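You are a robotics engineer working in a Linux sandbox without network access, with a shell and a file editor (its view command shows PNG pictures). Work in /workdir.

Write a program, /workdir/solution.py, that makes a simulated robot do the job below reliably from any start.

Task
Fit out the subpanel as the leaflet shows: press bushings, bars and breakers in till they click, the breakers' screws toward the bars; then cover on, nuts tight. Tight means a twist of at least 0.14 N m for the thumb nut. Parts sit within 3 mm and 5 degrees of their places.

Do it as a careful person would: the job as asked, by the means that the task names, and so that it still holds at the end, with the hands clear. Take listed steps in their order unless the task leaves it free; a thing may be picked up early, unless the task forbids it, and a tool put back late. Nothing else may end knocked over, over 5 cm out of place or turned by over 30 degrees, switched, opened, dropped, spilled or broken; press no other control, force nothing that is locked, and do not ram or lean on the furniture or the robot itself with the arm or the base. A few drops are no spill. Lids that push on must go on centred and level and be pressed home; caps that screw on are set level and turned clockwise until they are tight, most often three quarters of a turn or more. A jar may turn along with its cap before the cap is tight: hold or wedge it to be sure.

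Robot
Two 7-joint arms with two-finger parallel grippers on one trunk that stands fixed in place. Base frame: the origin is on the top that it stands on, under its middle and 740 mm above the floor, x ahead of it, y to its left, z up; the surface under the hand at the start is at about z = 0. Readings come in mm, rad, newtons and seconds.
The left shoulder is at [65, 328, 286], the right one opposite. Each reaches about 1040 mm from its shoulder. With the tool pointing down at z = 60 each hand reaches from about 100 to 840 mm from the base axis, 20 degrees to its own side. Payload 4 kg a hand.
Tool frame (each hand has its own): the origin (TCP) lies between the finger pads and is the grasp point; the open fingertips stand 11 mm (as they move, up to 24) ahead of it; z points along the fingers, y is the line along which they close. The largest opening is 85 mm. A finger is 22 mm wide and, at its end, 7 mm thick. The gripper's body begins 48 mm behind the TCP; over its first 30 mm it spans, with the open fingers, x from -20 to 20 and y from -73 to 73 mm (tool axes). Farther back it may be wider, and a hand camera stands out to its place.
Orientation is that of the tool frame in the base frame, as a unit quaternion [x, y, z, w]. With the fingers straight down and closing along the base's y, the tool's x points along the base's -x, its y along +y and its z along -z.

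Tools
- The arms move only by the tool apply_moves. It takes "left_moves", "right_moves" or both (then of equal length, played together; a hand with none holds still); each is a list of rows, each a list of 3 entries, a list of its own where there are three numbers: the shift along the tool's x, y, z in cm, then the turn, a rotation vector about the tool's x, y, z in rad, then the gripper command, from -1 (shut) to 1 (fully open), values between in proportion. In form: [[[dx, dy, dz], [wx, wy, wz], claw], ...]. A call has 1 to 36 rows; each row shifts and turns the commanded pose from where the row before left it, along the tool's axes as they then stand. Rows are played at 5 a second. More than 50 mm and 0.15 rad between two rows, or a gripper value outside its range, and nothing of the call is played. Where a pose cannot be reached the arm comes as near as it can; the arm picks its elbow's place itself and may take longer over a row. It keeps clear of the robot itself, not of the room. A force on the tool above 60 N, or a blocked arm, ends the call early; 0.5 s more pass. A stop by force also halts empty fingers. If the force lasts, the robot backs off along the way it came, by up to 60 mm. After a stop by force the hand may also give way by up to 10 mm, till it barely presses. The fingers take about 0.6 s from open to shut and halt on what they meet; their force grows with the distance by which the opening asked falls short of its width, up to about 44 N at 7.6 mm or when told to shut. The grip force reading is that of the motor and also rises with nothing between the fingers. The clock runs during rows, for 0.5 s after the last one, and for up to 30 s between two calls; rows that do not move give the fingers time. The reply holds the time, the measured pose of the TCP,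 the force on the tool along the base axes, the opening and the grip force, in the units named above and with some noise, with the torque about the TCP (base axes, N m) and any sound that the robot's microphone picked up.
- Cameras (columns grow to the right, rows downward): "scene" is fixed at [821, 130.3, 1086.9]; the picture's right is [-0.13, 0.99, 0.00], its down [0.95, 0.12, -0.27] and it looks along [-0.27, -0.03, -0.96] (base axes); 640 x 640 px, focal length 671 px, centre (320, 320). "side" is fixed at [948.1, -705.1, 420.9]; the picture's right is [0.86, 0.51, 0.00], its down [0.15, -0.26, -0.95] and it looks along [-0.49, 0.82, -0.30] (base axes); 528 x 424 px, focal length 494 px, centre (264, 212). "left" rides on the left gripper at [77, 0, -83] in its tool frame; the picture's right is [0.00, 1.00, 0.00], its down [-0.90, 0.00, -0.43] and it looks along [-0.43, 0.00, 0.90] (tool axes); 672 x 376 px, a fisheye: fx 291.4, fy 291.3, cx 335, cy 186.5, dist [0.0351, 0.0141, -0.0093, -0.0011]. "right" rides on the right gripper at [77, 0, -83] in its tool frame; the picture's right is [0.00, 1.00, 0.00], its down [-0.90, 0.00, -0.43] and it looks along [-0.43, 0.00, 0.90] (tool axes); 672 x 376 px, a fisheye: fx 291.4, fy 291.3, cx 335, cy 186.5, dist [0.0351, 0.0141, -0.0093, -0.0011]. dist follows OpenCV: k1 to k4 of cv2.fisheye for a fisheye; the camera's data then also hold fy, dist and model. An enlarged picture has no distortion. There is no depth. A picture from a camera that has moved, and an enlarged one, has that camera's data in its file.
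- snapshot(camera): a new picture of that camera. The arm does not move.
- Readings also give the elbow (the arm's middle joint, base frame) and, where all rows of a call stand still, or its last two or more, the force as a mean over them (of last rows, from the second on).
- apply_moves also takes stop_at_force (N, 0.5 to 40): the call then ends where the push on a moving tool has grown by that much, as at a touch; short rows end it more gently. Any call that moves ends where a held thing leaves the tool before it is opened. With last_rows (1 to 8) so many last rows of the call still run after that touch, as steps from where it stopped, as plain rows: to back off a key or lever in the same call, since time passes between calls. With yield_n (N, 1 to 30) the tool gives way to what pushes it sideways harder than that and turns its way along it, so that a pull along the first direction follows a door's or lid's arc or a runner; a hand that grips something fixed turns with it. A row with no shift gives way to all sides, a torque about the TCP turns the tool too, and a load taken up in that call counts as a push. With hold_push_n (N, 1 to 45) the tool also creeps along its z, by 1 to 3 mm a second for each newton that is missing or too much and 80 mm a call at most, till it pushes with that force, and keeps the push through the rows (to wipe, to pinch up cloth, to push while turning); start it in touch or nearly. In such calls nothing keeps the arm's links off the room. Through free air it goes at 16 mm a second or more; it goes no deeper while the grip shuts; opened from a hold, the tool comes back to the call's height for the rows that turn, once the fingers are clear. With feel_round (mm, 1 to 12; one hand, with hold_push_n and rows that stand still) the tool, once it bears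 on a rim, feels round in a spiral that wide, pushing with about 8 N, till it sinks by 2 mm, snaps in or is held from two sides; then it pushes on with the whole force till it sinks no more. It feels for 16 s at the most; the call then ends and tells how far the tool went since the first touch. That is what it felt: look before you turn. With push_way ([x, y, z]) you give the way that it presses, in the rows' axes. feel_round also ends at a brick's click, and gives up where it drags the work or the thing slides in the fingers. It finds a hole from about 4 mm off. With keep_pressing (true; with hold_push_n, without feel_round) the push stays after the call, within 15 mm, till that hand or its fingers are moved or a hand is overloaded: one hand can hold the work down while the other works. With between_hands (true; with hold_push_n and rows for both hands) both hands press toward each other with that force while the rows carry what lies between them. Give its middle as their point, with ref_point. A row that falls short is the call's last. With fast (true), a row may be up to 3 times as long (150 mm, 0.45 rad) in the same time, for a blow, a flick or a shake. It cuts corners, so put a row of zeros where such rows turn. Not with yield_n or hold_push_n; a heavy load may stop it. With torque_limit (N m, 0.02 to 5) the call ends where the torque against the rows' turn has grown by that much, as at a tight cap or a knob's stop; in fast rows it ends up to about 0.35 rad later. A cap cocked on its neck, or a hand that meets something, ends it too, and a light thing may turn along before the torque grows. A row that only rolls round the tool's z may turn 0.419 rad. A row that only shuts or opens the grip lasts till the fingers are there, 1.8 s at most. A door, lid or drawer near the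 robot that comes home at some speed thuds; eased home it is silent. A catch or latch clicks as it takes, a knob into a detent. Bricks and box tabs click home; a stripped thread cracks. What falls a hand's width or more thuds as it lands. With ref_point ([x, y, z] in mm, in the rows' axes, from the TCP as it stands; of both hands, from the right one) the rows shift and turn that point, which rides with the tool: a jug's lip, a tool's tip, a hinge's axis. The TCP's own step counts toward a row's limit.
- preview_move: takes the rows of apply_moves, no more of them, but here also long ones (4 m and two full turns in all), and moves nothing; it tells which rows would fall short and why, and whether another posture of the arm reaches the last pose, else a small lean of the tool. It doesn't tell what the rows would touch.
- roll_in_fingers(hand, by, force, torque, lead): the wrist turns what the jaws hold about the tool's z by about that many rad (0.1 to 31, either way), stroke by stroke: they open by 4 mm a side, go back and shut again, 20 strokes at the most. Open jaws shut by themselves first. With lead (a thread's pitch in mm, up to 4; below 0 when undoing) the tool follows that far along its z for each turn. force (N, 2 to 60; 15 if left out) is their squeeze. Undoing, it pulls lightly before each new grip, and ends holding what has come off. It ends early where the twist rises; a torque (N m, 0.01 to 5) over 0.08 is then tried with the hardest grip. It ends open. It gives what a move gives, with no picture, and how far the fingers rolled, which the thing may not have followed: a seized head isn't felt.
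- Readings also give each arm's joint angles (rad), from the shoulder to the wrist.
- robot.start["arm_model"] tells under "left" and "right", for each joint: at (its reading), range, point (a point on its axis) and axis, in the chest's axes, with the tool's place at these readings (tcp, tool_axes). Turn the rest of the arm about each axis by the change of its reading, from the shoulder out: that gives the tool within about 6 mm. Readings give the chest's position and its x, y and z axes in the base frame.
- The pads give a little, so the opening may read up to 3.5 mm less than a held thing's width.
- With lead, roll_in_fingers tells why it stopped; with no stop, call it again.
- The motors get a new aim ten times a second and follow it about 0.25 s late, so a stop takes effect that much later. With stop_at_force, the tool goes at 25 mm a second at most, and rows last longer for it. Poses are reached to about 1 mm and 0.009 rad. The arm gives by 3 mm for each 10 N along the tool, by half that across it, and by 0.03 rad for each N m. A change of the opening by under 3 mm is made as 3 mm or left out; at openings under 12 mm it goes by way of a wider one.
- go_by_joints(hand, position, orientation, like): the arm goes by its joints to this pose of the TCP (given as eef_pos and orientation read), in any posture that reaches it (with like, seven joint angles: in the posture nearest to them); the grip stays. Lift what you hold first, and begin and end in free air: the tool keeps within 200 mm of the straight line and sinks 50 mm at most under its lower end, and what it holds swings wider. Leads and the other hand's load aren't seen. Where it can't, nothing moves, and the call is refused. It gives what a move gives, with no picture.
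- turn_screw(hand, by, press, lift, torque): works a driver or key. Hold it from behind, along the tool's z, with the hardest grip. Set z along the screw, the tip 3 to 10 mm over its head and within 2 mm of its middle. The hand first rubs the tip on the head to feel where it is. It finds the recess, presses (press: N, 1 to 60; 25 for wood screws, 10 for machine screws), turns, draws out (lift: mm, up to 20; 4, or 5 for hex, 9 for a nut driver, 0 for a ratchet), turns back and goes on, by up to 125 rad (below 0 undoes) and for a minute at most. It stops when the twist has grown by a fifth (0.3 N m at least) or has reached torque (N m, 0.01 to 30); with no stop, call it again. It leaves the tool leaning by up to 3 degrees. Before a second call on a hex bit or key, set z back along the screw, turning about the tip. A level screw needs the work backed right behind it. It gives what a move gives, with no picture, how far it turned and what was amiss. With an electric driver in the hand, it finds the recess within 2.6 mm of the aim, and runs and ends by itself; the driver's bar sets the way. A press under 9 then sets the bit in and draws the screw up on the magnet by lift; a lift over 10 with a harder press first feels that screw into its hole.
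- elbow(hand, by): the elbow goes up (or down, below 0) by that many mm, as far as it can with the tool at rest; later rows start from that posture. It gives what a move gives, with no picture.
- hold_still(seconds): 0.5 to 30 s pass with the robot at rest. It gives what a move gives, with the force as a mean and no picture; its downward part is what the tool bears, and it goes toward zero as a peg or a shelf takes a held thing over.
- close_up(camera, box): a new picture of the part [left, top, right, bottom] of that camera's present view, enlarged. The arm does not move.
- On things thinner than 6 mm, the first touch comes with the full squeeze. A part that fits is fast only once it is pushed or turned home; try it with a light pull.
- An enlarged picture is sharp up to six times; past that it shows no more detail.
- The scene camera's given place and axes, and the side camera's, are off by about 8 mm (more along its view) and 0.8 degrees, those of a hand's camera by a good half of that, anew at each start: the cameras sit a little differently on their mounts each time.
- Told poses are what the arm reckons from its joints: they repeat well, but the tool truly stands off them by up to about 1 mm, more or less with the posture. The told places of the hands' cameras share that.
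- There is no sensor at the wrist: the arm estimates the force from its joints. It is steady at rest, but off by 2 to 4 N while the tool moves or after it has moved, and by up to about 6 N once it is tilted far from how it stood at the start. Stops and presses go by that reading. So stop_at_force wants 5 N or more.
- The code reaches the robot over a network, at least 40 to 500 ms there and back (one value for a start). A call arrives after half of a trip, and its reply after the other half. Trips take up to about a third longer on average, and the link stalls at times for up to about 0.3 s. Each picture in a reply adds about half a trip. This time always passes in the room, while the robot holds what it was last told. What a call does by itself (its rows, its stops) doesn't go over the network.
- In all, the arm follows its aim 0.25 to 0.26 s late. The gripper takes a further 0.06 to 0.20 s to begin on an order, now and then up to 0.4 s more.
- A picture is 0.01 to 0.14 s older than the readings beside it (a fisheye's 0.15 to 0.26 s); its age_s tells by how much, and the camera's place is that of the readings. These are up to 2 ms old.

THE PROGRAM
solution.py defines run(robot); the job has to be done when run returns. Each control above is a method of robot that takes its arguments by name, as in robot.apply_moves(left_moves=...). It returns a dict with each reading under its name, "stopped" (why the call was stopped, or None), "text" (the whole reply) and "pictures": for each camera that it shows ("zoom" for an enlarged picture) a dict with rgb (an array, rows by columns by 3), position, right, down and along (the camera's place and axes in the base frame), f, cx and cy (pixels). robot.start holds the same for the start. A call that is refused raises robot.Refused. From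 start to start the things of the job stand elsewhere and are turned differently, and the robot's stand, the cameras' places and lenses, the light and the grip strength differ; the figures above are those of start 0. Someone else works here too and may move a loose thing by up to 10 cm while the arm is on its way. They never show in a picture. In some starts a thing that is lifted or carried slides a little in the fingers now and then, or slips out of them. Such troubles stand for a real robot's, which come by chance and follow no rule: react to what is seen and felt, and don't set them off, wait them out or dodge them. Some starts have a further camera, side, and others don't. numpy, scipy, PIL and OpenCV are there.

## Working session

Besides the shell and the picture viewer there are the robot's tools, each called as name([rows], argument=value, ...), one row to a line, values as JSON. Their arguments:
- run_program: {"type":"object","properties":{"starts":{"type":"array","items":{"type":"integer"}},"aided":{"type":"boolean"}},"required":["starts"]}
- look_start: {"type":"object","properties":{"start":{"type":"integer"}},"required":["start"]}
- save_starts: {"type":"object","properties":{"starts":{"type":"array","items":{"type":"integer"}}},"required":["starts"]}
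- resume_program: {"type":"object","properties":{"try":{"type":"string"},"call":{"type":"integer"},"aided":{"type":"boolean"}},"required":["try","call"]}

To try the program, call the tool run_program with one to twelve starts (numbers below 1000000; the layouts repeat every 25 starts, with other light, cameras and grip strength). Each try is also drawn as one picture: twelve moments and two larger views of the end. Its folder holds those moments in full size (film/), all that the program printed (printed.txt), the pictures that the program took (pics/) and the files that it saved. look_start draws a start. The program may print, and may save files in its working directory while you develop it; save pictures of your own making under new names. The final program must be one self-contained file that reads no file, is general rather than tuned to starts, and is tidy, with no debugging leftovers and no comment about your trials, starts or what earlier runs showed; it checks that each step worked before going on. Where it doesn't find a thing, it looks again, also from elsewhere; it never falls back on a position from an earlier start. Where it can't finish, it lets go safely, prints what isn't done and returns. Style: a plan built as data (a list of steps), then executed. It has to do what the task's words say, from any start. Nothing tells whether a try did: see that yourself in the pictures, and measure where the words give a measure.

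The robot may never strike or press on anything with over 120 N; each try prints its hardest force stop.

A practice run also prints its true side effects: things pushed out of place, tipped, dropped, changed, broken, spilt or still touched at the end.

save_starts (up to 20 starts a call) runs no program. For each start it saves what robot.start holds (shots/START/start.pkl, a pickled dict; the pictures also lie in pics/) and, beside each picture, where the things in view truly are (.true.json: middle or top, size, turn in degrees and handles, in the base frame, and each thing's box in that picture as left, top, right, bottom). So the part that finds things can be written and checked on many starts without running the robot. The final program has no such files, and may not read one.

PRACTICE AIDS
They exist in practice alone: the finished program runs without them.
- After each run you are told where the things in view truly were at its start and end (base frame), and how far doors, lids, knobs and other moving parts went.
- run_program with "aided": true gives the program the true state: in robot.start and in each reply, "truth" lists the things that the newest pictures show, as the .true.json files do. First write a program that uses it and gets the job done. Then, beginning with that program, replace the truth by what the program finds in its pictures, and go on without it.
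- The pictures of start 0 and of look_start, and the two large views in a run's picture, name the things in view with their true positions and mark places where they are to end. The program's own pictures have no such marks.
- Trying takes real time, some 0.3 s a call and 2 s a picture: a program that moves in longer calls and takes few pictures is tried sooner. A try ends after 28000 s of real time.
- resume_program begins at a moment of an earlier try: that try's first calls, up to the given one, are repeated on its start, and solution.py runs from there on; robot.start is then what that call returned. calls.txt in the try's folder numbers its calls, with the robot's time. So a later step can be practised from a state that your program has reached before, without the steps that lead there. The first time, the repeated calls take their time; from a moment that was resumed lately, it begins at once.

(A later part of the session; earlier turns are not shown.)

View /workdir/dev/a.png

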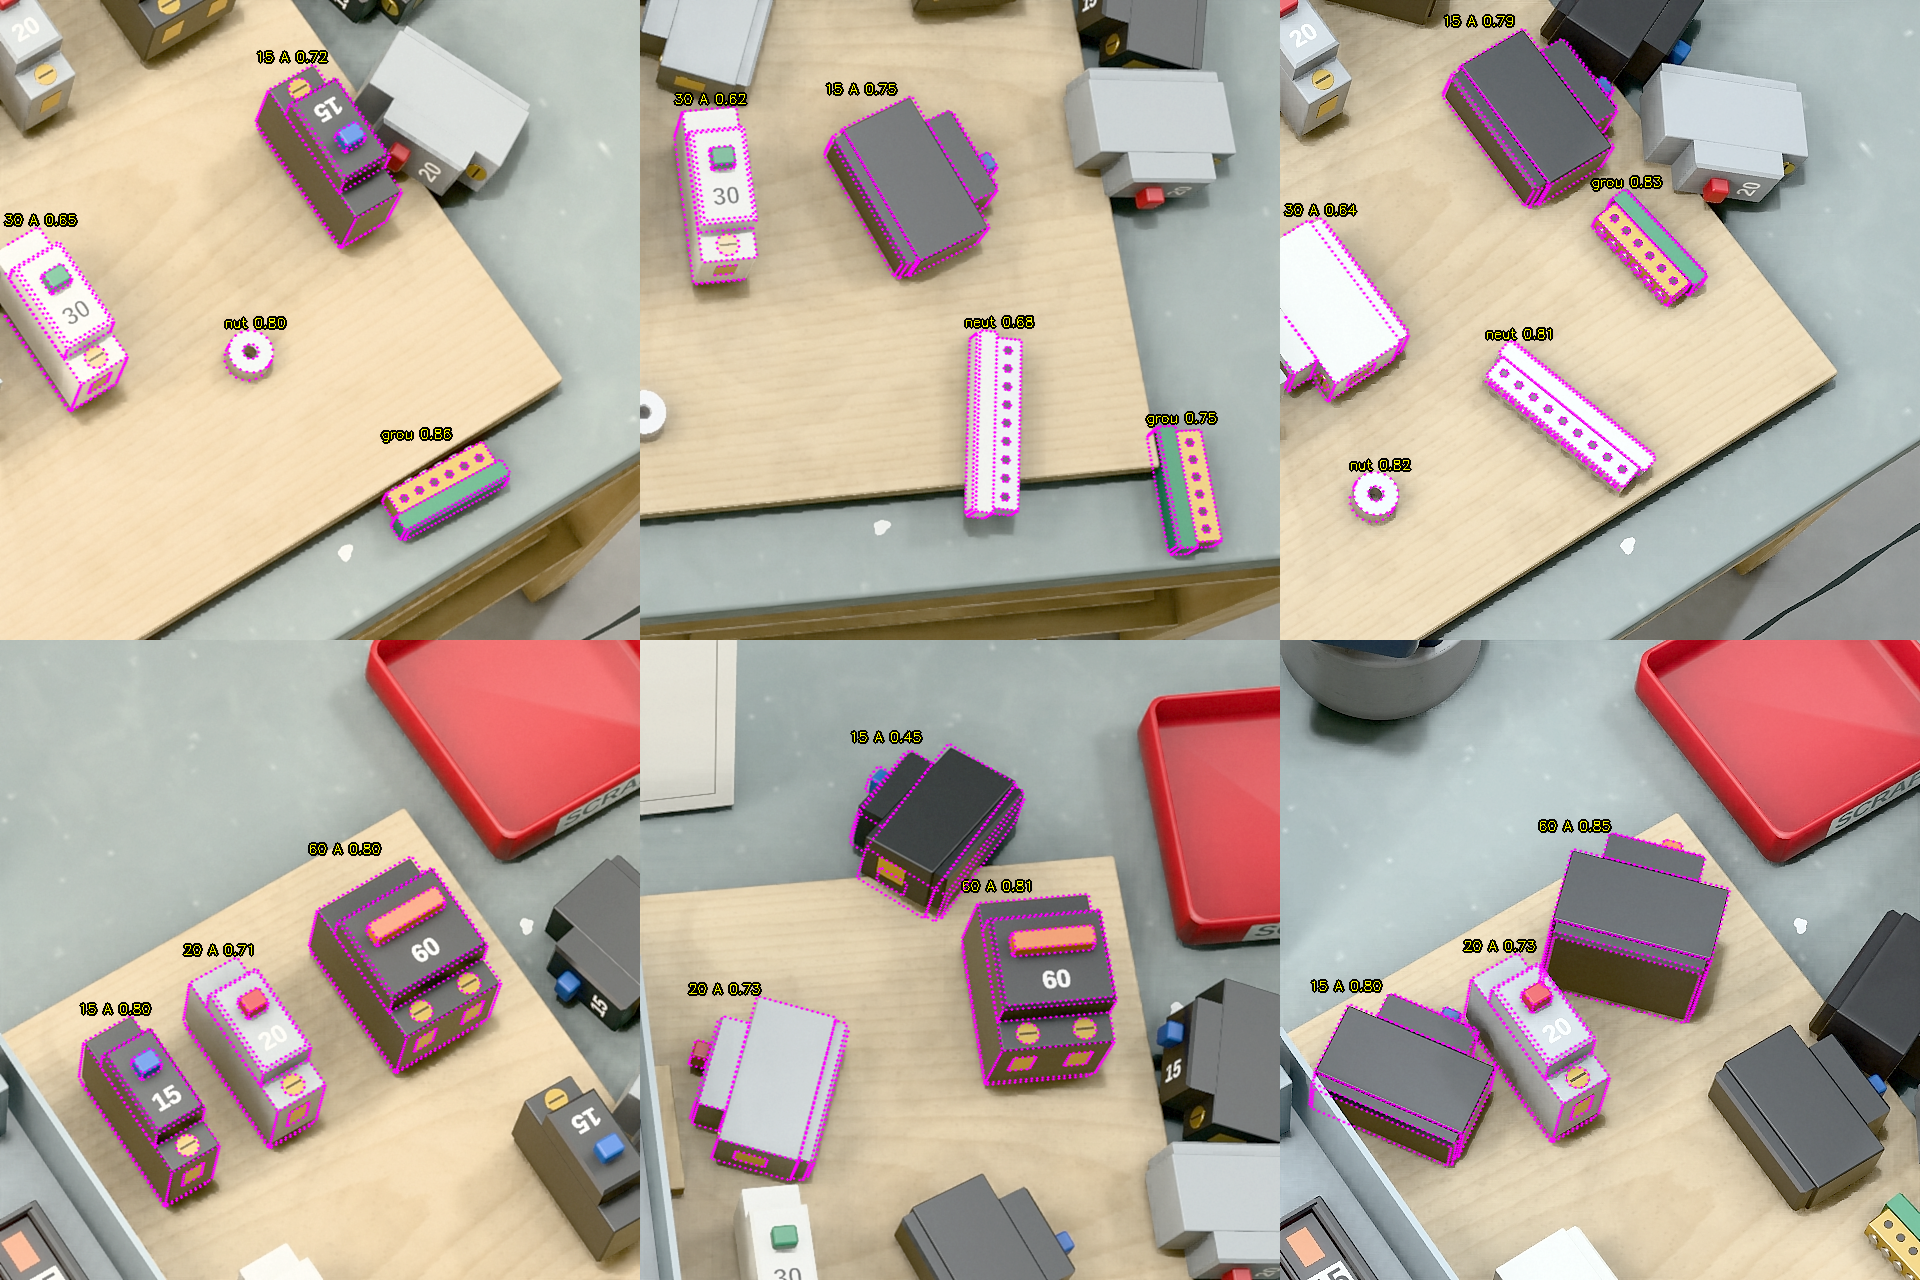

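```bash
cd /workdir; ls; ls dev dev/src; wc -l dev/src/*.py; cat dev/src/a_geom.py
```

```text
dev
pics
runs
shots
solution.py
start0
run_program runs starts in PARALLEL (>=4). Reply costs ~1.1k tokens/start + printed tail -> log to file, print little.
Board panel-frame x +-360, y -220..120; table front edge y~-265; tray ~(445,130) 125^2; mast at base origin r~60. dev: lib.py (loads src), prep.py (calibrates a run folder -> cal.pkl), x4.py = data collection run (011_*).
dev:
a.png
b.png
base.py
boxfit.pkl
build.py
c.png
cal0.py
cal1.py
cat.py
d5.pkl
d6.pkl
fbox.py
fitdims.py
fparts.py
fparts2.py
g.py
kin0.py
lib.py
m0.png
m1.pkl
m12.png
m18.png
m24.png
m6.png
mont.py
prep.py
rect.py
show.py
src
t1.py
t2.py
t3.py
t4.py
t5.py
t6.py
t_gxz.png
t_gy10.png
t_gy25.png
t_gy47.png
t_gy85.png
tr.py
v0.pkl
x1.py
x2.py
x3.py
x4.py
x_common.py

dev/src:
a_geom.py
b_shapes.py
c_vision.py
d_arms.py
e_cameras.py
  198 dev/src/a_geom.py
  144 dev/src/b_shapes.py
  215 dev/src/c_vision.py
  200 dev/src/d_arms.py
   48 dev/src/e_cameras.py
  805 total
"""Fits out the subpanel: bushings, bars, breakers, cover, thumb nuts.

Parts are found by fitting their known shapes to the edges in the pictures.  A part that lies on
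its side is turned upright by passing it from one hand to the other.  Units: mm, rad, N.
"""
from dataclasses import dataclass, field
from functools import lru_cache
from itertools import product

import cv2
import numpy as np
from scipy.optimize import least_squares
from scipy.spatial.transform import Rotation

X, Y, Z = np.eye(3)
DEG = np.pi / 180


# ---------------------------------------------------------------- geometry

def turn(vector):
    return cv2.Rodrigues(np.asarray(vector, float))[0]


def turn_of(matrix):
    return Rotation.from_matrix(matrix[:3, :3]).as_rotvec()


def pose(place=(0, 0, 0), axes=None):
    out = np.eye(4)
    out[:3, 3] = place
    if axes is not None:
        out[:3, :3] = axes
    return out


def spin(vector):
    return pose(axes=turn(vector))


def inverse(frame):
    return pose(-frame[:3, :3].T @ frame[:3, 3], frame[:3, :3].T)


def carry(frame, points):
    return np.asarray(points, float) @ frame[:3, :3].T + frame[:3, 3]


def shifted(frame, by):
    return pose(by) @ frame


def as_frame(six):
    return pose(six[:3], turn(six[3:]))


def as_six(frame):
    return np.r_[frame[:3, 3], turn_of(frame)]


def unit(vectors):
    return vectors / (np.linalg.norm(vectors, axis=-1, keepdims=True) + 1e-12)


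def gap(a, b):
    """Distance and angle between two frames."""
    cosine = (np.trace(a[:3, :3].T @ b[:3, :3]) - 1) / 2
    return np.linalg.norm(a[:3, 3] - b[:3, 3]), np.arccos(np.clip(cosine, -1, 1))


def heading(vector):
    return np.arctan2(vector[1], vector[0])


def rectangle(x0, x1, y0, y1, z, inset=0.0):
    x0, x1, y0, y1 = x0 + inset, x1 - inset, y0 + inset, y1 - inset
    return np.array([[x0, y0, z], [x1, y0, z], [x1, y1, z], [x0, y1, z]], float)


def circle(x, y, radius, z, count=20):
    angles = np.arange(count) * 2 * np.pi / count
    return np.c_[x + radius * np.cos(angles), y + radius * np.sin(angles), np.full(count, z)]


class Shape:
    """Convex solids with sample points on their edges and on their coloured faces."""

    def __init__(self, spacing=2.5):
        self.spacing = spacing
        self.solids, self.boxes, self.corners = [], [], []
        self._edges, self._patches = [], []

    def edge(self, a, b, left, right, smooth=False):
        count = max(1, int(np.linalg.norm(b - a) / self.spacing + 0.37))
        for share in (np.arange(count) + 0.5) / count:
            self._edges.append(np.r_[a + share * (b - a), unit(b - a), left, right, smooth])

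    def outline(self, ring, normal=Z):
        for a, b in zip(ring, np.roll(ring, -1, 0)):
            self.edge(a, b, normal, normal)
        return self

    def paint(self, label, low, high, normal):
        """Marks a face by four points within it."""
        low, high = np.array(low, float), np.array(high, float)
        for shares in ((0.25, 0.25, 0.25), (0.25, 0.75, 0.75), (0.75, 0.25, 0.75), (0.75, 0.75, 0.25)):
            self._patches.append((label, np.r_[low + shares * (high - low), normal]))
        return self

    def paint_box(self, label, low, high):
        for axis, (side, corner) in product(range(3), ((-1, low), (1, high))):
            flat = np.arange(3) == axis
            self.paint(label, np.where(flat, corner, low), np.where(flat, corner, high), side * flat)
        return self

    def loft(self, rings, edges=True, foot=True):
        """A convex solid through level rings, listed from the bottom up."""
        rings = np.array(rings)
        ahead = np.roll(rings, -1, 1)
        sides = unit(np.cross((ahead - rings)[:-1], rings[1:] - rings[:-1]))
        count = rings.shape[1]
        normals = np.r_[sides.reshape(-1, 3), [-Z, Z]]
        points = np.r_[rings[:-1].reshape(-1, 3), rings[[0, -1], 0]]
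        self.solids.append(np.c_[normals, (normals * points).sum(1)])
        self.corners.append(rings.reshape(-1, 3))
        self.boxes.append((rings.min((0, 1)), rings.max((0, 1))))
        if edges:
            faces = np.r_[np.tile(-Z, (1, count, 1)), sides, np.tile(Z, (1, count, 1))]
            for level, k in product(range(len(rings)), range(count)):
                if level or foot:
                    self.edge(rings[level, k], ahead[level, k], faces[level, k], faces[level + 1, k])
                if level and rings[level, k, 2] - rings[level - 1, k, 2] > self.spacing:
                    self.edge(rings[level - 1, k], rings[level, k], sides[level - 1, k - 1],
                              sides[level - 1, k], count > 4)
        return self

    def block(self, x0, x1, y0, y1, z0, z1, below=0.0, above=0.0, **options):
        levels = [(z0, below)] + [(z0 + below, 0)] * bool(below) + [(z1 - above, 0)] * bool(above)
        return self.loft([rectangle(x0, x1, y0, y1, *level) for level in levels + [(z1, above)]], **options)

    def drum(self, x, y, radius, z0, z1, above=0.0, **options):
        levels = [(radius, z0)] + [(radius, z1 - above)] * bool(above) + [(radius - above, z1)]
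        return self.loft([circle(x, y, *level) for level in levels], **options)

    def done(self):
        table = np.array(self._edges).reshape(-1, 13)
        self.points, self.tangents, self.left, self.right = (table[:, k:k + 3] for k in (0, 3, 6, 9))
        self.smooth = table[:, 12] > 0
        self.labels = np.array([label for label, _ in self._patches])
        self.patches = np.array([row for _, row in self._patches]).reshape(-1, 6)
        self.corners = np.concatenate(self.corners)
        self.boxes = np.array(self.boxes)
        self.low, self.high = self.corners.min(0), self.corners.max(0)
        self.middle, self.radius = (self.low + self.high) / 2, np.linalg.norm(self.high - self.low) / 2
        return self

    def hides(self, frame, eye, points, margin=0.0):
        """Which of the points cannot be seen from the eye because this shape stands in the way."""
        back = inverse(frame)
        start, rays = carry(back, points), carry(back, eye) - carry(back, points)
        lengths = np.linalg.norm(rays, axis=1)
        rays /= lengths[:, None]
        hidden = np.zeros(len(start), bool)
        near = np.flatnonzero(np.linalg.norm(np.cross(self.middle - start, rays), axis=1) < self.radius + margin)
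        for planes in self.solids if len(near) else ():
            room = planes[:, 3] + margin - 0.15 - start[near] @ planes[:, :3].T
            rate = rays[near] @ planes[:, :3].T + 1e-12
            enter = np.where(rate < 0, room / rate, 0).max(1)
            leave = np.where(rate > 0, room / rate, np.inf).min(1)
            hidden[near] |= (np.maximum(enter, 0) < leave) & (enter < lengths[near])
        return hidden

    def edges_seen_from(self, eye):
        sight = unit(eye - self.points)
        left, right = (self.left * sight).sum(1), (self.right * sight).sum(1)
        facing = np.where(self.smooth, left * right < 0, np.maximum(left, right) > 0.03)
        index = np.flatnonzero(facing & (np.abs((self.tangents * sight).sum(1)) < 0.95))
        return index[~self.hides(np.eye(4), eye, self.points[index])]

    def blocks(self, frame):
        """The boxes round the solids, as rows of centre, half sizes and axes."""
        centres = carry(frame, self.boxes.mean(1))
        return np.c_[centres, (self.boxes[:, 1] - self.boxes[:, 0]) / 2, np.tile(frame[:3, :3].ravel(), (len(centres), 1))]


def distances(one, other, beyond=30.0):
    """For each block of `one`, a lower bound of its distance from `other`; below zero they overlap."""
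    out = np.full(len(one), beyond)
    offsets = other[None, :, :3] - one[:, None, :3]
    rough = np.abs(np.einsum("nmi,mij->nmj", offsets, other[:, 6:].reshape(-1, 3, 3))) - other[:, 3:6]
    i, k = np.nonzero(rough.max(2) - np.linalg.norm(one[:, 3:6], axis=1)[:, None] < beyond)
    a, b = one[i, 6:].reshape(-1, 3, 3), other[k, 6:].reshape(-1, 3, 3)
    rows_a, rows_b = a.transpose(0, 2, 1), b.transpose(0, 2, 1)
    crossed = np.cross(rows_a[:, :, None], rows_b[:, None]).reshape(-1, 9, 3)
    axes = unit(np.concatenate([rows_a, rows_b, crossed + 1e-6 * rows_a[:, :1]], 1))
    spans = np.abs(axes @ a) @ one[i, 3:6, None] + np.abs(axes @ b) @ other[k, 3:6, None]
    np.minimum.at(out, i, (np.abs(axes @ offsets[i, k][..., None]) - spans).max((1, 2), initial=-np.inf))
    return out
```

```bash
cd /workdir/dev; cat src/b_shapes.py
```

```text
# ---------------------------------------------------------------- the things of the job
# Panel frame: x along the row of slots, y toward the cable holes, z up from the board it stands on.

BOARD_TOP, PITCH, FLOOR, SLOT_FLOOR, RIM = 14.0, 25.4, 6.7, 12.2, 56.0
HOLES = [(x, 68.0) for x in (-75.0, -15.0, 45.0)]
STUDS = [(108.0, 82.0), (-108.0, -82.0)]
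HOLDERS = {"neutral bar": (-30.0, -68.5, 42.9), "ground bar": (70.0, -68.5, 29.1)}


def slot_x(number):
    return (number - 4.5) * PITCH


def panel_shape():
    shape = Shape(3.0)
    for x in map(slot_x, range(1, 9)):
        shape.outline(rectangle(x - 5.2, x + 5.2, 13.8, 30.2, SLOT_FLOOR))
        shape.paint("mark", (x - 5, 14, SLOT_FLOOR), (x + 5, 30, SLOT_FLOOR), Z)
        shape.outline(rectangle(x - 9.7, x + 9.7, -8.7, 8.7, SLOT_FLOOR))
    shape.outline(rectangle(-125, 125, -100, 100, RIM)).outline(rectangle(-122, 122, -97, 97, RIM))
    for side in (1, -1):
        shape.block(*sorted((side * 122, side * 125)), -100, 100, 0, RIM, edges=False)
        shape.block(-125, 125, *sorted((side * 97, side * 100)), 0, RIM, edges=False)
    for x, y in STUDS:
        shape.block(x - 7, x + 7, y - 7, y + 7, FLOOR, RIM, foot=False).drum(x, y, 2.5, RIM, 69.5, edges=False)
    for x, y in HOLES:
        shape.outline(circle(x, y, 11, FLOOR))
    return shape.block(-107.5, 107.5, -39.3, 39.3, FLOOR, SLOT_FLOOR, edges=False).block(
        -125, 125, -100, 100, 0, FLOOR, edges=False).done()


def breaker_shape(poles):
    half, toggle = 12.7 * poles - 0.3, 12.7 * poles - 7.7
    shape = Shape()
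    shape.block(1 - half, half - 1, -35, 35, 0, 7, below=1.6).block(-half, half, -36, 36, 7, 44)
    shape.block(-half, half, -22, 22, 44, 58, above=1.4).block(-toggle, toggle, 2.4, 10.8, 58, 65.3)
    for x in (np.arange(poles) - (poles - 1) / 2) * PITCH:
        shape.outline(circle(x, -29, 5.2, 44.6, 12))
        shape.outline(rectangle(x - 5.1, x + 5.1, 20, 34.7, -36.2)[:, [0, 2, 1]], -Y)
        shape.paint("metal", (x - 5, -36.2, 20), (x + 5, -36.2, 34), -Y)
        shape.paint("metal", (x - 4.5, -33.5, 44.6), (x + 4.5, -24.5, 44.6), Z)
    shape.paint_box("mark", (-toggle, 2.4, 58), (toggle, 10.8, 65.3))
    for side in (1, -1):
        shape.paint("body", (side * half, -36, 0), (side * half, 36, 44), side * X)
        shape.paint("body", (-half, side * 12, 58), (half, side * 22, 58), Z)
    return shape.paint("body", (-half, 36, 7), (half, 36, 44), Y).done()


def bar_shape(half, screws, pitch):
    shape = Shape(2.0)
    shape.block(-half, half, -7, 7, 0, 9, below=1.2).block(2.4 - half, half - 2.4, -6.1, 6.1, 9, 20.6)
    for x in (np.arange(screws) - (screws - 1) / 2) * pitch:
        shape.outline(circle(x, 0, 3, 21, 8))
        for side in (1, -1):
            shape.outline(circle(x, 14.5, 2, side * 6.2, 6)[:, [0, 2, 1]], side * Y)
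    for side in (1, -1):
        shape.paint("mark", (-half, side * 7, 1), (half, side * 7, 9), side * Y)
        shape.paint("body", (-half, side * 6.1, 9), (half, side * 6.1, 12), side * Y)
        shape.paint("body", (-half, side * 3.5, 20.6), (half, side * 6, 20.6), Z)
    return shape.paint("mark", (-half, -7, 0), (half, 7, 0), -Z).done()


def bushing_shape():
    shape = Shape().drum(0, 0, 10.5, 0, 6).drum(0, 0, 14, 6, 16, above=1.0)
    return shape.outline(circle(0, 0, 8.5, 16)).paint("body", (-15.4, -15.4, 16), (15.4, 15.4, 16), Z).done()


def nut_shape():
    shape = Shape().drum(0, 0, 10.2, 0, 11).outline(circle(0, 0, 3.7, 11, 10))
    return shape.paint("body", (-10, -10, 11), (10, 10, 11), Z).done()


def cover_shape():
    shape = Shape(4.0).outline(rectangle(-125, 125, -100, 100, 2)).outline(rectangle(-102.2, 102.2, -22.8, 22.8, 2))
    for side, (x, y) in zip((1, -1), STUDS):
        shape.block(-125, 125, *sorted((side * 22.8, side * 100)), 0, 2, edges=False)
        shape.block(*sorted((side * 102.2, side * 125)), -22.8, 22.8, 0, 2, edges=False)
        shape.block(-29, 29, side * 56 - 6, side * 56 + 6, 2, 20, above=1.2).outline(circle(x, y, 3.3, 2, 8))
        shape.paint("body", (-125, side * 70, 2), (125, side * 100, 2), Z)
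    return shape.done()


def leaflet_shape():
    return Shape(8.0).block(-210, 210, 0, 316, -3, 0, foot=False).paint("body", (-210, 2, 0), (210, 8, 0), Z).done()


def tray_shape():
    shape = Shape(4.0).block(-62, 62, -62, 62, 0, 30, foot=False)
    return shape.paint("body", (-60, -60, 30), (60, 60, 30), Z).done()


def bench_shape():
    """The table, the board, and the stops that hold the panel on it."""
    shape = Shape(200.0).block(-900, 900, -400, 900, -60, -BOARD_TOP).block(-360, 360, -220, 120, -BOARD_TOP, 0)
    return shape.block(-138, -125, -30, 30, 0, 12).block(125, 138, -30, 30, 0, 12).block(-30, 30, -113, -100, 0, 12).done()


def fingertip(opening):
    """How far the fingertips stand ahead of the TCP."""
    return np.sqrt(57.5 ** 2 - (opening / 2 - 5.7) ** 2) - 33


@lru_cache(None)
def hand_shape(opening, with_wrist=True):
    shape, tip, face = Shape(), fingertip(opening), opening / 2
    finger = [(11, face, face + 7.5, tip - 38, tip), (11, face + 7.5, face + 13, tip - 42, tip - 4),
              (13.5, face + 6, face + 23, tip - 50, tip - 36), (13.5, face + 6, face + 31, tip - 62, tip - 44),
              (19.5, 0.4 * face + 4, face + 14, tip - 62, tip - 38), (20, 0, 73, -100, min(tip - 62, -48))]
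    for side, (x, y0, y1, z0, z1) in product((1, -1), finger):
        shape.block(-x, x, *sorted((side * y0, side * y1)), z0, z1, edges=False)
    shape.block(-20, 20, -30, 30, -80, -48, edges=False)
    if with_wrist:
        for box in ((-60, 46, -46, 46, -130, -72), (62, 105, -20, 20, -118, -76),
                    (-48, 95, -52, 52, -190, -130), (-50, 50, -50, 50, -350, -190)):
            shape.block(*box, edges=False)
    return shape.done()


@dataclass(eq=False)
class Kind:
    name: str
    shape: Shape
    colours: dict
    rests: list
    count: int = 1


UPRIGHT, FULL = np.eye(3), 2 * np.pi
BREAKER_RESTS = [(UPRIGHT, FULL), (turn(Y * np.pi / 2), FULL), (turn(-Y * np.pi / 2), FULL)]
BAR_RESTS = [(UPRIGHT, np.pi), (turn(X * 94 * DEG), FULL)]
ROUND = [(UPRIGHT, 0.01)]
PANEL, BENCH, SINGLE = panel_shape(), bench_shape(), breaker_shape(1)
KINDS = {kind.name: kind for kind in (
    Kind("bushing", bushing_shape(), {"body": "orange"}, ROUND, 3),
    Kind("nut", nut_shape(), {"body": "silver"}, ROUND, 2),
    Kind("neutral bar", bar_shape(42, 9, 8.5), {"body": "silver", "mark": "white"}, BAR_RESTS),
    Kind("ground bar", bar_shape(28, 6, 8.0), {"body": "brass", "mark": "green"}, BAR_RESTS),
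    Kind("60 A breaker", breaker_shape(2), {"body": "black", "mark": "orange", "metal": "brass"}, BREAKER_RESTS),
    Kind("30 A breaker", SINGLE, {"body": "white", "mark": "green", "metal": "brass"}, BREAKER_RESTS),
    Kind("20 A breaker", SINGLE, {"body": "grey", "mark": "red", "metal": "brass"}, BREAKER_RESTS, 2),
    Kind("15 A breaker", SINGLE, {"body": "black", "mark": "blue", "metal": "brass"}, BREAKER_RESTS, 3),
    Kind("cover", cover_shape(), {"body": "grey"}, [(UPRIGHT, np.pi)]),
    Kind("leaflet", leaflet_shape(), {"body": "white"}, [(turn(X * 57 * DEG), FULL)]),
    Kind("tray", tray_shape(), {"body": "red"}, [(UPRIGHT, np.pi / 2)]))}
```

```bash
cd /workdir/dev; cat src/c_vision.py
```

```text
# ---------------------------------------------------------------- fitting shapes to pictures

def told_frame(picture):
    return pose(picture["position"], turn(turn_of(np.c_[picture["right"], picture["down"], picture["along"]])))


class View:
    """One pinhole picture.  `mounts` holds the correction of each camera's told place."""

    def __init__(self, camera, picture, mounts, screens=()):
        self.camera, self.mounts, self.screens = camera, mounts, list(screens)
        self.told = told_frame(picture)
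        self.focal, self.centre = float(picture["f"]), np.array([picture["cx"], picture["cy"]], float) - 0.5
        self.rgb = picture["rgb"]
        self.size = np.array(self.rgb.shape[1::-1])
        self.tones = cv2.GaussianBlur(np.log(self.rgb.astype(np.float32) + 40), (0, 0), 0.8)
        self.brightness = np.log(np.percentile(self.rgb[::4, ::4].mean(2), 70) + 10)

    @property
    def frame(self):
        return self.told @ self.mounts[self.camera]

    def project(self, points):
        local = carry(inverse(self.frame), points)
        depth = np.maximum(local[..., 2], 1.0)
        return self.centre + self.focal * local[..., :2] / depth[..., None], depth

    def ground(self, pixels, height):
        frame = self.frame
        rays = np.c_[(np.atleast_2d(pixels) - self.centre) / self.focal, np.ones(len(np.atleast_2d(pixels)))]
        rays = rays @ frame[:3, :3].T
        return frame[:3, 3] + rays * ((height - frame[2, 3]) / rays[:, 2:])

    def shows(self, points, others=(), border=4):
        pixels, _ = self.project(points)
        seen = ((pixels > border) & (pixels < self.size - 1 - border)).all(1)
        eye = self.frame[:3, 3]
        for shape, frame, margin in self.screens + list(others):
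            index = np.flatnonzero(seen)
            seen[index] = ~shape.hides(frame, eye, points[index], margin)
        return seen


def sample(image, pixels):
    grid = pixels.reshape(len(pixels), -1, 2).astype(np.float32)
    values = cv2.remap(image, grid, None, cv2.INTER_LINEAR, borderMode=cv2.BORDER_REPLICATE)
    return values.reshape(pixels.shape[:-1] + image.shape[2:])


def visible_edges(view, shape, frame, others=()):
    """Indices of the edge samples that the view can show."""
    index = shape.edges_seen_from(carry(inverse(frame), view.frame[:3, 3]))
    return index[view.shows(carry(frame, shape.points[index]), others)]


def match_edges(view, shape, frame, index, reach):
    """Looks across each sample for the picture's edge, `reach` mm at most to either side.

    Gives the points, the direction in which each is measured, its offset in mm and its strength.
    """
    points = carry(frame, shape.points[index])
    pixels, depth = view.project(points)
    along = unit(view.project(points + 0.1 * shape.tangents[index] @ frame[:3, :3].T)[0] - pixels)
    across = along[:, ::-1] * [-1, 1]
    scale = view.focal / np.median(depth)
    span = max(reach * scale, 1.5)
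    steps = np.arange(-int(span) - 3, int(span) + 4)
    width = max(1.0, 0.7 * scale) * np.array([-1, 0, 1])
    grid = (pixels[:, None, None] + steps[:, None, None] * across[:, None, None]
            + width[:, None] * along[:, None, None])
    profile = sample(view.tones, grid).mean(2)
    slope = np.linalg.norm(profile[:, 2:] - profile[:, :-2], axis=2)
    before, middle, after = slope[:, :-2], slope[:, 1:-1], slope[:, 2:]
    offsets = steps[2:-2] + np.clip((after - before) / (4 * middle - 2 * after - 2 * before + 1e-6), -0.5, 0.5)
    strength = np.where((middle >= before) & (middle > after), middle ** 2 / (middle ** 2 + 0.08 ** 2), 0)
    best = np.arange(len(index)), (strength * np.exp(-2 * (offsets / span) ** 2)).argmax(1)
    local = np.c_[across, -(across * (pixels - view.centre)).sum(1) / view.focal]
    return points, local @ view.frame[:3, :3].T, offsets[best] * depth / view.focal, strength[best]


def weights(offsets, strength, reach):
    return strength / (1 + (offsets / (0.4 * reach)) ** 2) ** 2


def nudged(frame, pivot, step):
    return pose(pivot + step[:3]) @ spin(step[3:]) @ pose(-pivot) @ frame


def fit(shape, frame, views, reaches, spread, others=(), expected=None, axes=np.eye(3)):
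    """Moves the shape onto the pictures' edges.

    `spread` tells how far it may stray from the expected frame, in three shifts and three turns along `axes`.
    """
    expected = frame if expected is None else expected
    basis = np.kron(np.eye(2), axes)
    prior = basis @ np.diag(1 / np.square(spread)) @ basis.T
    for count, reach in enumerate(reaches):
        if count % 3 == 0:
            indices = [visible_edges(view, shape, frame, others) for view in views]
        pivot = carry(frame, shape.middle)
        normal = prior.copy()
        pull = prior @ np.r_[carry(expected, shape.middle) - pivot, cv2.Rodrigues(expected[:3, :3] @ frame[:3, :3].T)[0].ravel()]
        for view, index in zip(views, indices):
            if len(index) > 3:
                points, ways, offsets, strength = match_edges(view, shape, frame, index, reach)
                rates = np.c_[ways, np.cross(points - pivot, ways)]
                weighted = rates * weights(offsets, strength, reach)[:, None] / (0.4 + 0.3 * reach) ** 2
                normal += weighted.T @ rates
                pull += weighted.T @ offsets
        frame = nudged(frame, pivot, np.linalg.solve(normal, pull))
    return frame


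def agreement(shape, frame, views, others=(), reach=1.5):
    """The share of the visible edge samples that lie on edges of the pictures, and their number."""
    found = []
    for view in views:
        index = visible_edges(view, shape, frame, others)
        if len(index) > 3:
            _, _, offsets, strength = match_edges(view, shape, frame, index, reach)
            found += list(strength * np.exp(-(1.5 * offsets / reach) ** 2))
    return np.sum(found) / (len(found) + 3), len(found)


def edge_maps(view, plane, half, cell):
    """How much each cell of a square in the plane looks like an edge, for twelve directions."""
    steps = np.arange(-half, half + 1) * cell
    grid = np.stack([*np.meshgrid(steps, steps), np.zeros((len(steps), len(steps)))], -1)
    pixels, depth = view.project(carry(plane, grid))
    blurred = cv2.GaussianBlur(view.tones, (0, 0), max(0.3, 0.4 * cell * view.focal / depth[half, half]))
    flat = sample(blurred, pixels)
    dx, dy = cv2.Sobel(flat, -1, 1, 0, scale=0.25), cv2.Sobel(flat, -1, 0, 1, scale=0.25)
    xx, yy, xy = (dx * dx).sum(2), (dy * dy).sum(2), (dx * dy).sum(2)
    total = xx + yy + 1e-9
    strength = total / (total + 0.12 ** 2) * ((pixels > 1) & (pixels < view.size - 2)).all(2)
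    maps = [strength * ((xx * s * s + yy * c * c - 2 * xy * s * c) / total) ** 5
            for s, c in zip(np.sin(np.arange(12) * np.pi / 12), np.cos(np.arange(12) * np.pi / 12))]
    return [(50 * (each + cv2.dilate(each, np.ones((3, 3))))).astype(np.uint16) for each in maps]


def search(view, shape, guesses, plane, reach, cell, count):
    """Slides each guessed frame over the plane, `reach` mm each way; gives the frames that match best."""
    eye, half, margin = carry(inverse(plane), view.frame[:3, 3]), int(reach / cell), int(1.5 * shape.radius / cell) + 3
    maps, side, peaks = edge_maps(view, plane, half + margin, cell), 2 * half + 1, []

    def flattened(points):
        return (eye + (points - eye) * (eye[2] / (eye[2] - points[:, 2:])))[:, :2] / cell

    for guess in guesses:
        index, local = shape.edges_seen_from(carry(inverse(guess), view.frame[:3, 3])), inverse(plane) @ guess
        index = index[::len(index) // 130 + 1]
        spots = flattened(carry(local, shape.points[index]))
        ways = flattened(carry(local, shape.points[index] + shape.tangents[index])) - spots
        bins = np.round(np.arctan2(ways[:, 1], ways[:, 0]) * 12 / np.pi).astype(int) % 12
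        score = np.zeros((side, side), np.uint16)
        for (x, y), way in zip(np.clip(np.round(spots).astype(int) + margin, 0, 2 * margin).tolist(), bins):
            score += maps[way][y:y + side, x:x + side]
        rows, columns = np.nonzero(score == cv2.dilate(score, np.ones((13, 13))))
        for k in np.argsort(score[rows, columns])[:-count - 1:-1]:
            shift = plane[:3, :2] @ [columns[k] - half, rows[k] - half] * cell
            peaks.append((score[rows[k], columns[k]] / 100 / (len(index) + 8), shift, guess))
    best = []
    for score, shift, guess in sorted(peaks, key=lambda peak: -peak[0])[:40 * count]:
        rivals = [other for _, moved, other in best if np.linalg.norm(moved - shift) < 0.4 * shape.radius]
        if len(best) < count and len(rivals) < 4 and all(gap(guess, other)[1] > 0.4 for other in rivals):
            best.append((score, shift, guess))
    return [(score, shifted(guess, shift)) for score, shift, guess in best]


def turned_about(shape, rest, place, step, span=2 * np.pi):
    """Frames that have the shape's middle over the place and its foot on it, turned step by step."""
    height = -((shape.corners - shape.middle) @ rest[2]).min()
    return [pose(place + Z * height, turn(Z * yaw) @ rest) @ pose(-shape.middle) for yaw in np.arange(0, span - 1e-6, step)]


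def nearer_and_farther(view, shape, frame, offsets):
    sight = unit(carry(frame, shape.middle) - view.frame[:3, 3])
    return [shifted(frame, sight * offset) for offset in offsets]


def best_fit(shape, starts, views, reaches, spread, **options):
    """The best agreement and its frame, of the fits from several starts."""
    frames = [fit(shape, start, views, reaches, spread, **options) for start in starts]
    scores = [agreement(shape, frame, views, options.get("others", ()), max(reaches[-1], 1.5))[0] for frame in frames]
    return max(scores), frames[np.argmax(scores)]


def sight_panel(view, rough):
    """The panel's frame as an uncalibrated picture shows it."""
    guesses = [frame for yaw in (-3, -1.5, 0, 1.5, 3)
               for frame in nearer_and_farther(view, PANEL, rough @ spin(Z * yaw * DEG), (-16, -12, -8, -4, 0, 4, 8, 12, 16))]
    frame = search(view, PANEL, guesses, shifted(rough, Z * 20), 45, 1.5, 1)[0][1]
    for offsets in ((-6, -3, 0, 3, 6), (-3, 0, 3)):
        score, frame = best_fit(PANEL, nearer_and_farther(view, PANEL, frame, offsets), [view],
                                (6, 5, 4, 3, 3, 2, 2, 1.5, 1), (30, 30, 30, 0.02, 0.02, 0.1))
    return score, frame


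def settled(shape, frame, sight, ground):
    """The frame, slid along the line of sight until the shape rests on the ground."""
    for _ in range(3):
        room = distances(shape.blocks(frame), ground).min()
        frame = shifted(frame, sight * np.clip(room, -15, 15) / -sight[2])
    return frame


def patch_tones(view, shape, frame, others=()):
    """Label, redness, blueness and brightness of each marked point that the view shows."""
    points, normals = carry(frame, shape.patches[:, :3]), shape.patches[:, 3:] @ frame[:3, :3].T
    eye = view.frame[:3, 3]
    seen = ((unit(eye - points) * normals).sum(1) > 0.25) & view.shows(points, [(shape, frame, 0.0), *others])
    if not seen.any():
        return shape.labels[seen], np.zeros((0, 3))
    red, green, blue = np.log(np.exp(sample(view.tones, view.project(points[seen])[0])) - 30).T
    return shape.labels[seen], np.c_[red - green, blue - green, (red + green + blue) / 3 - view.brightness]
```

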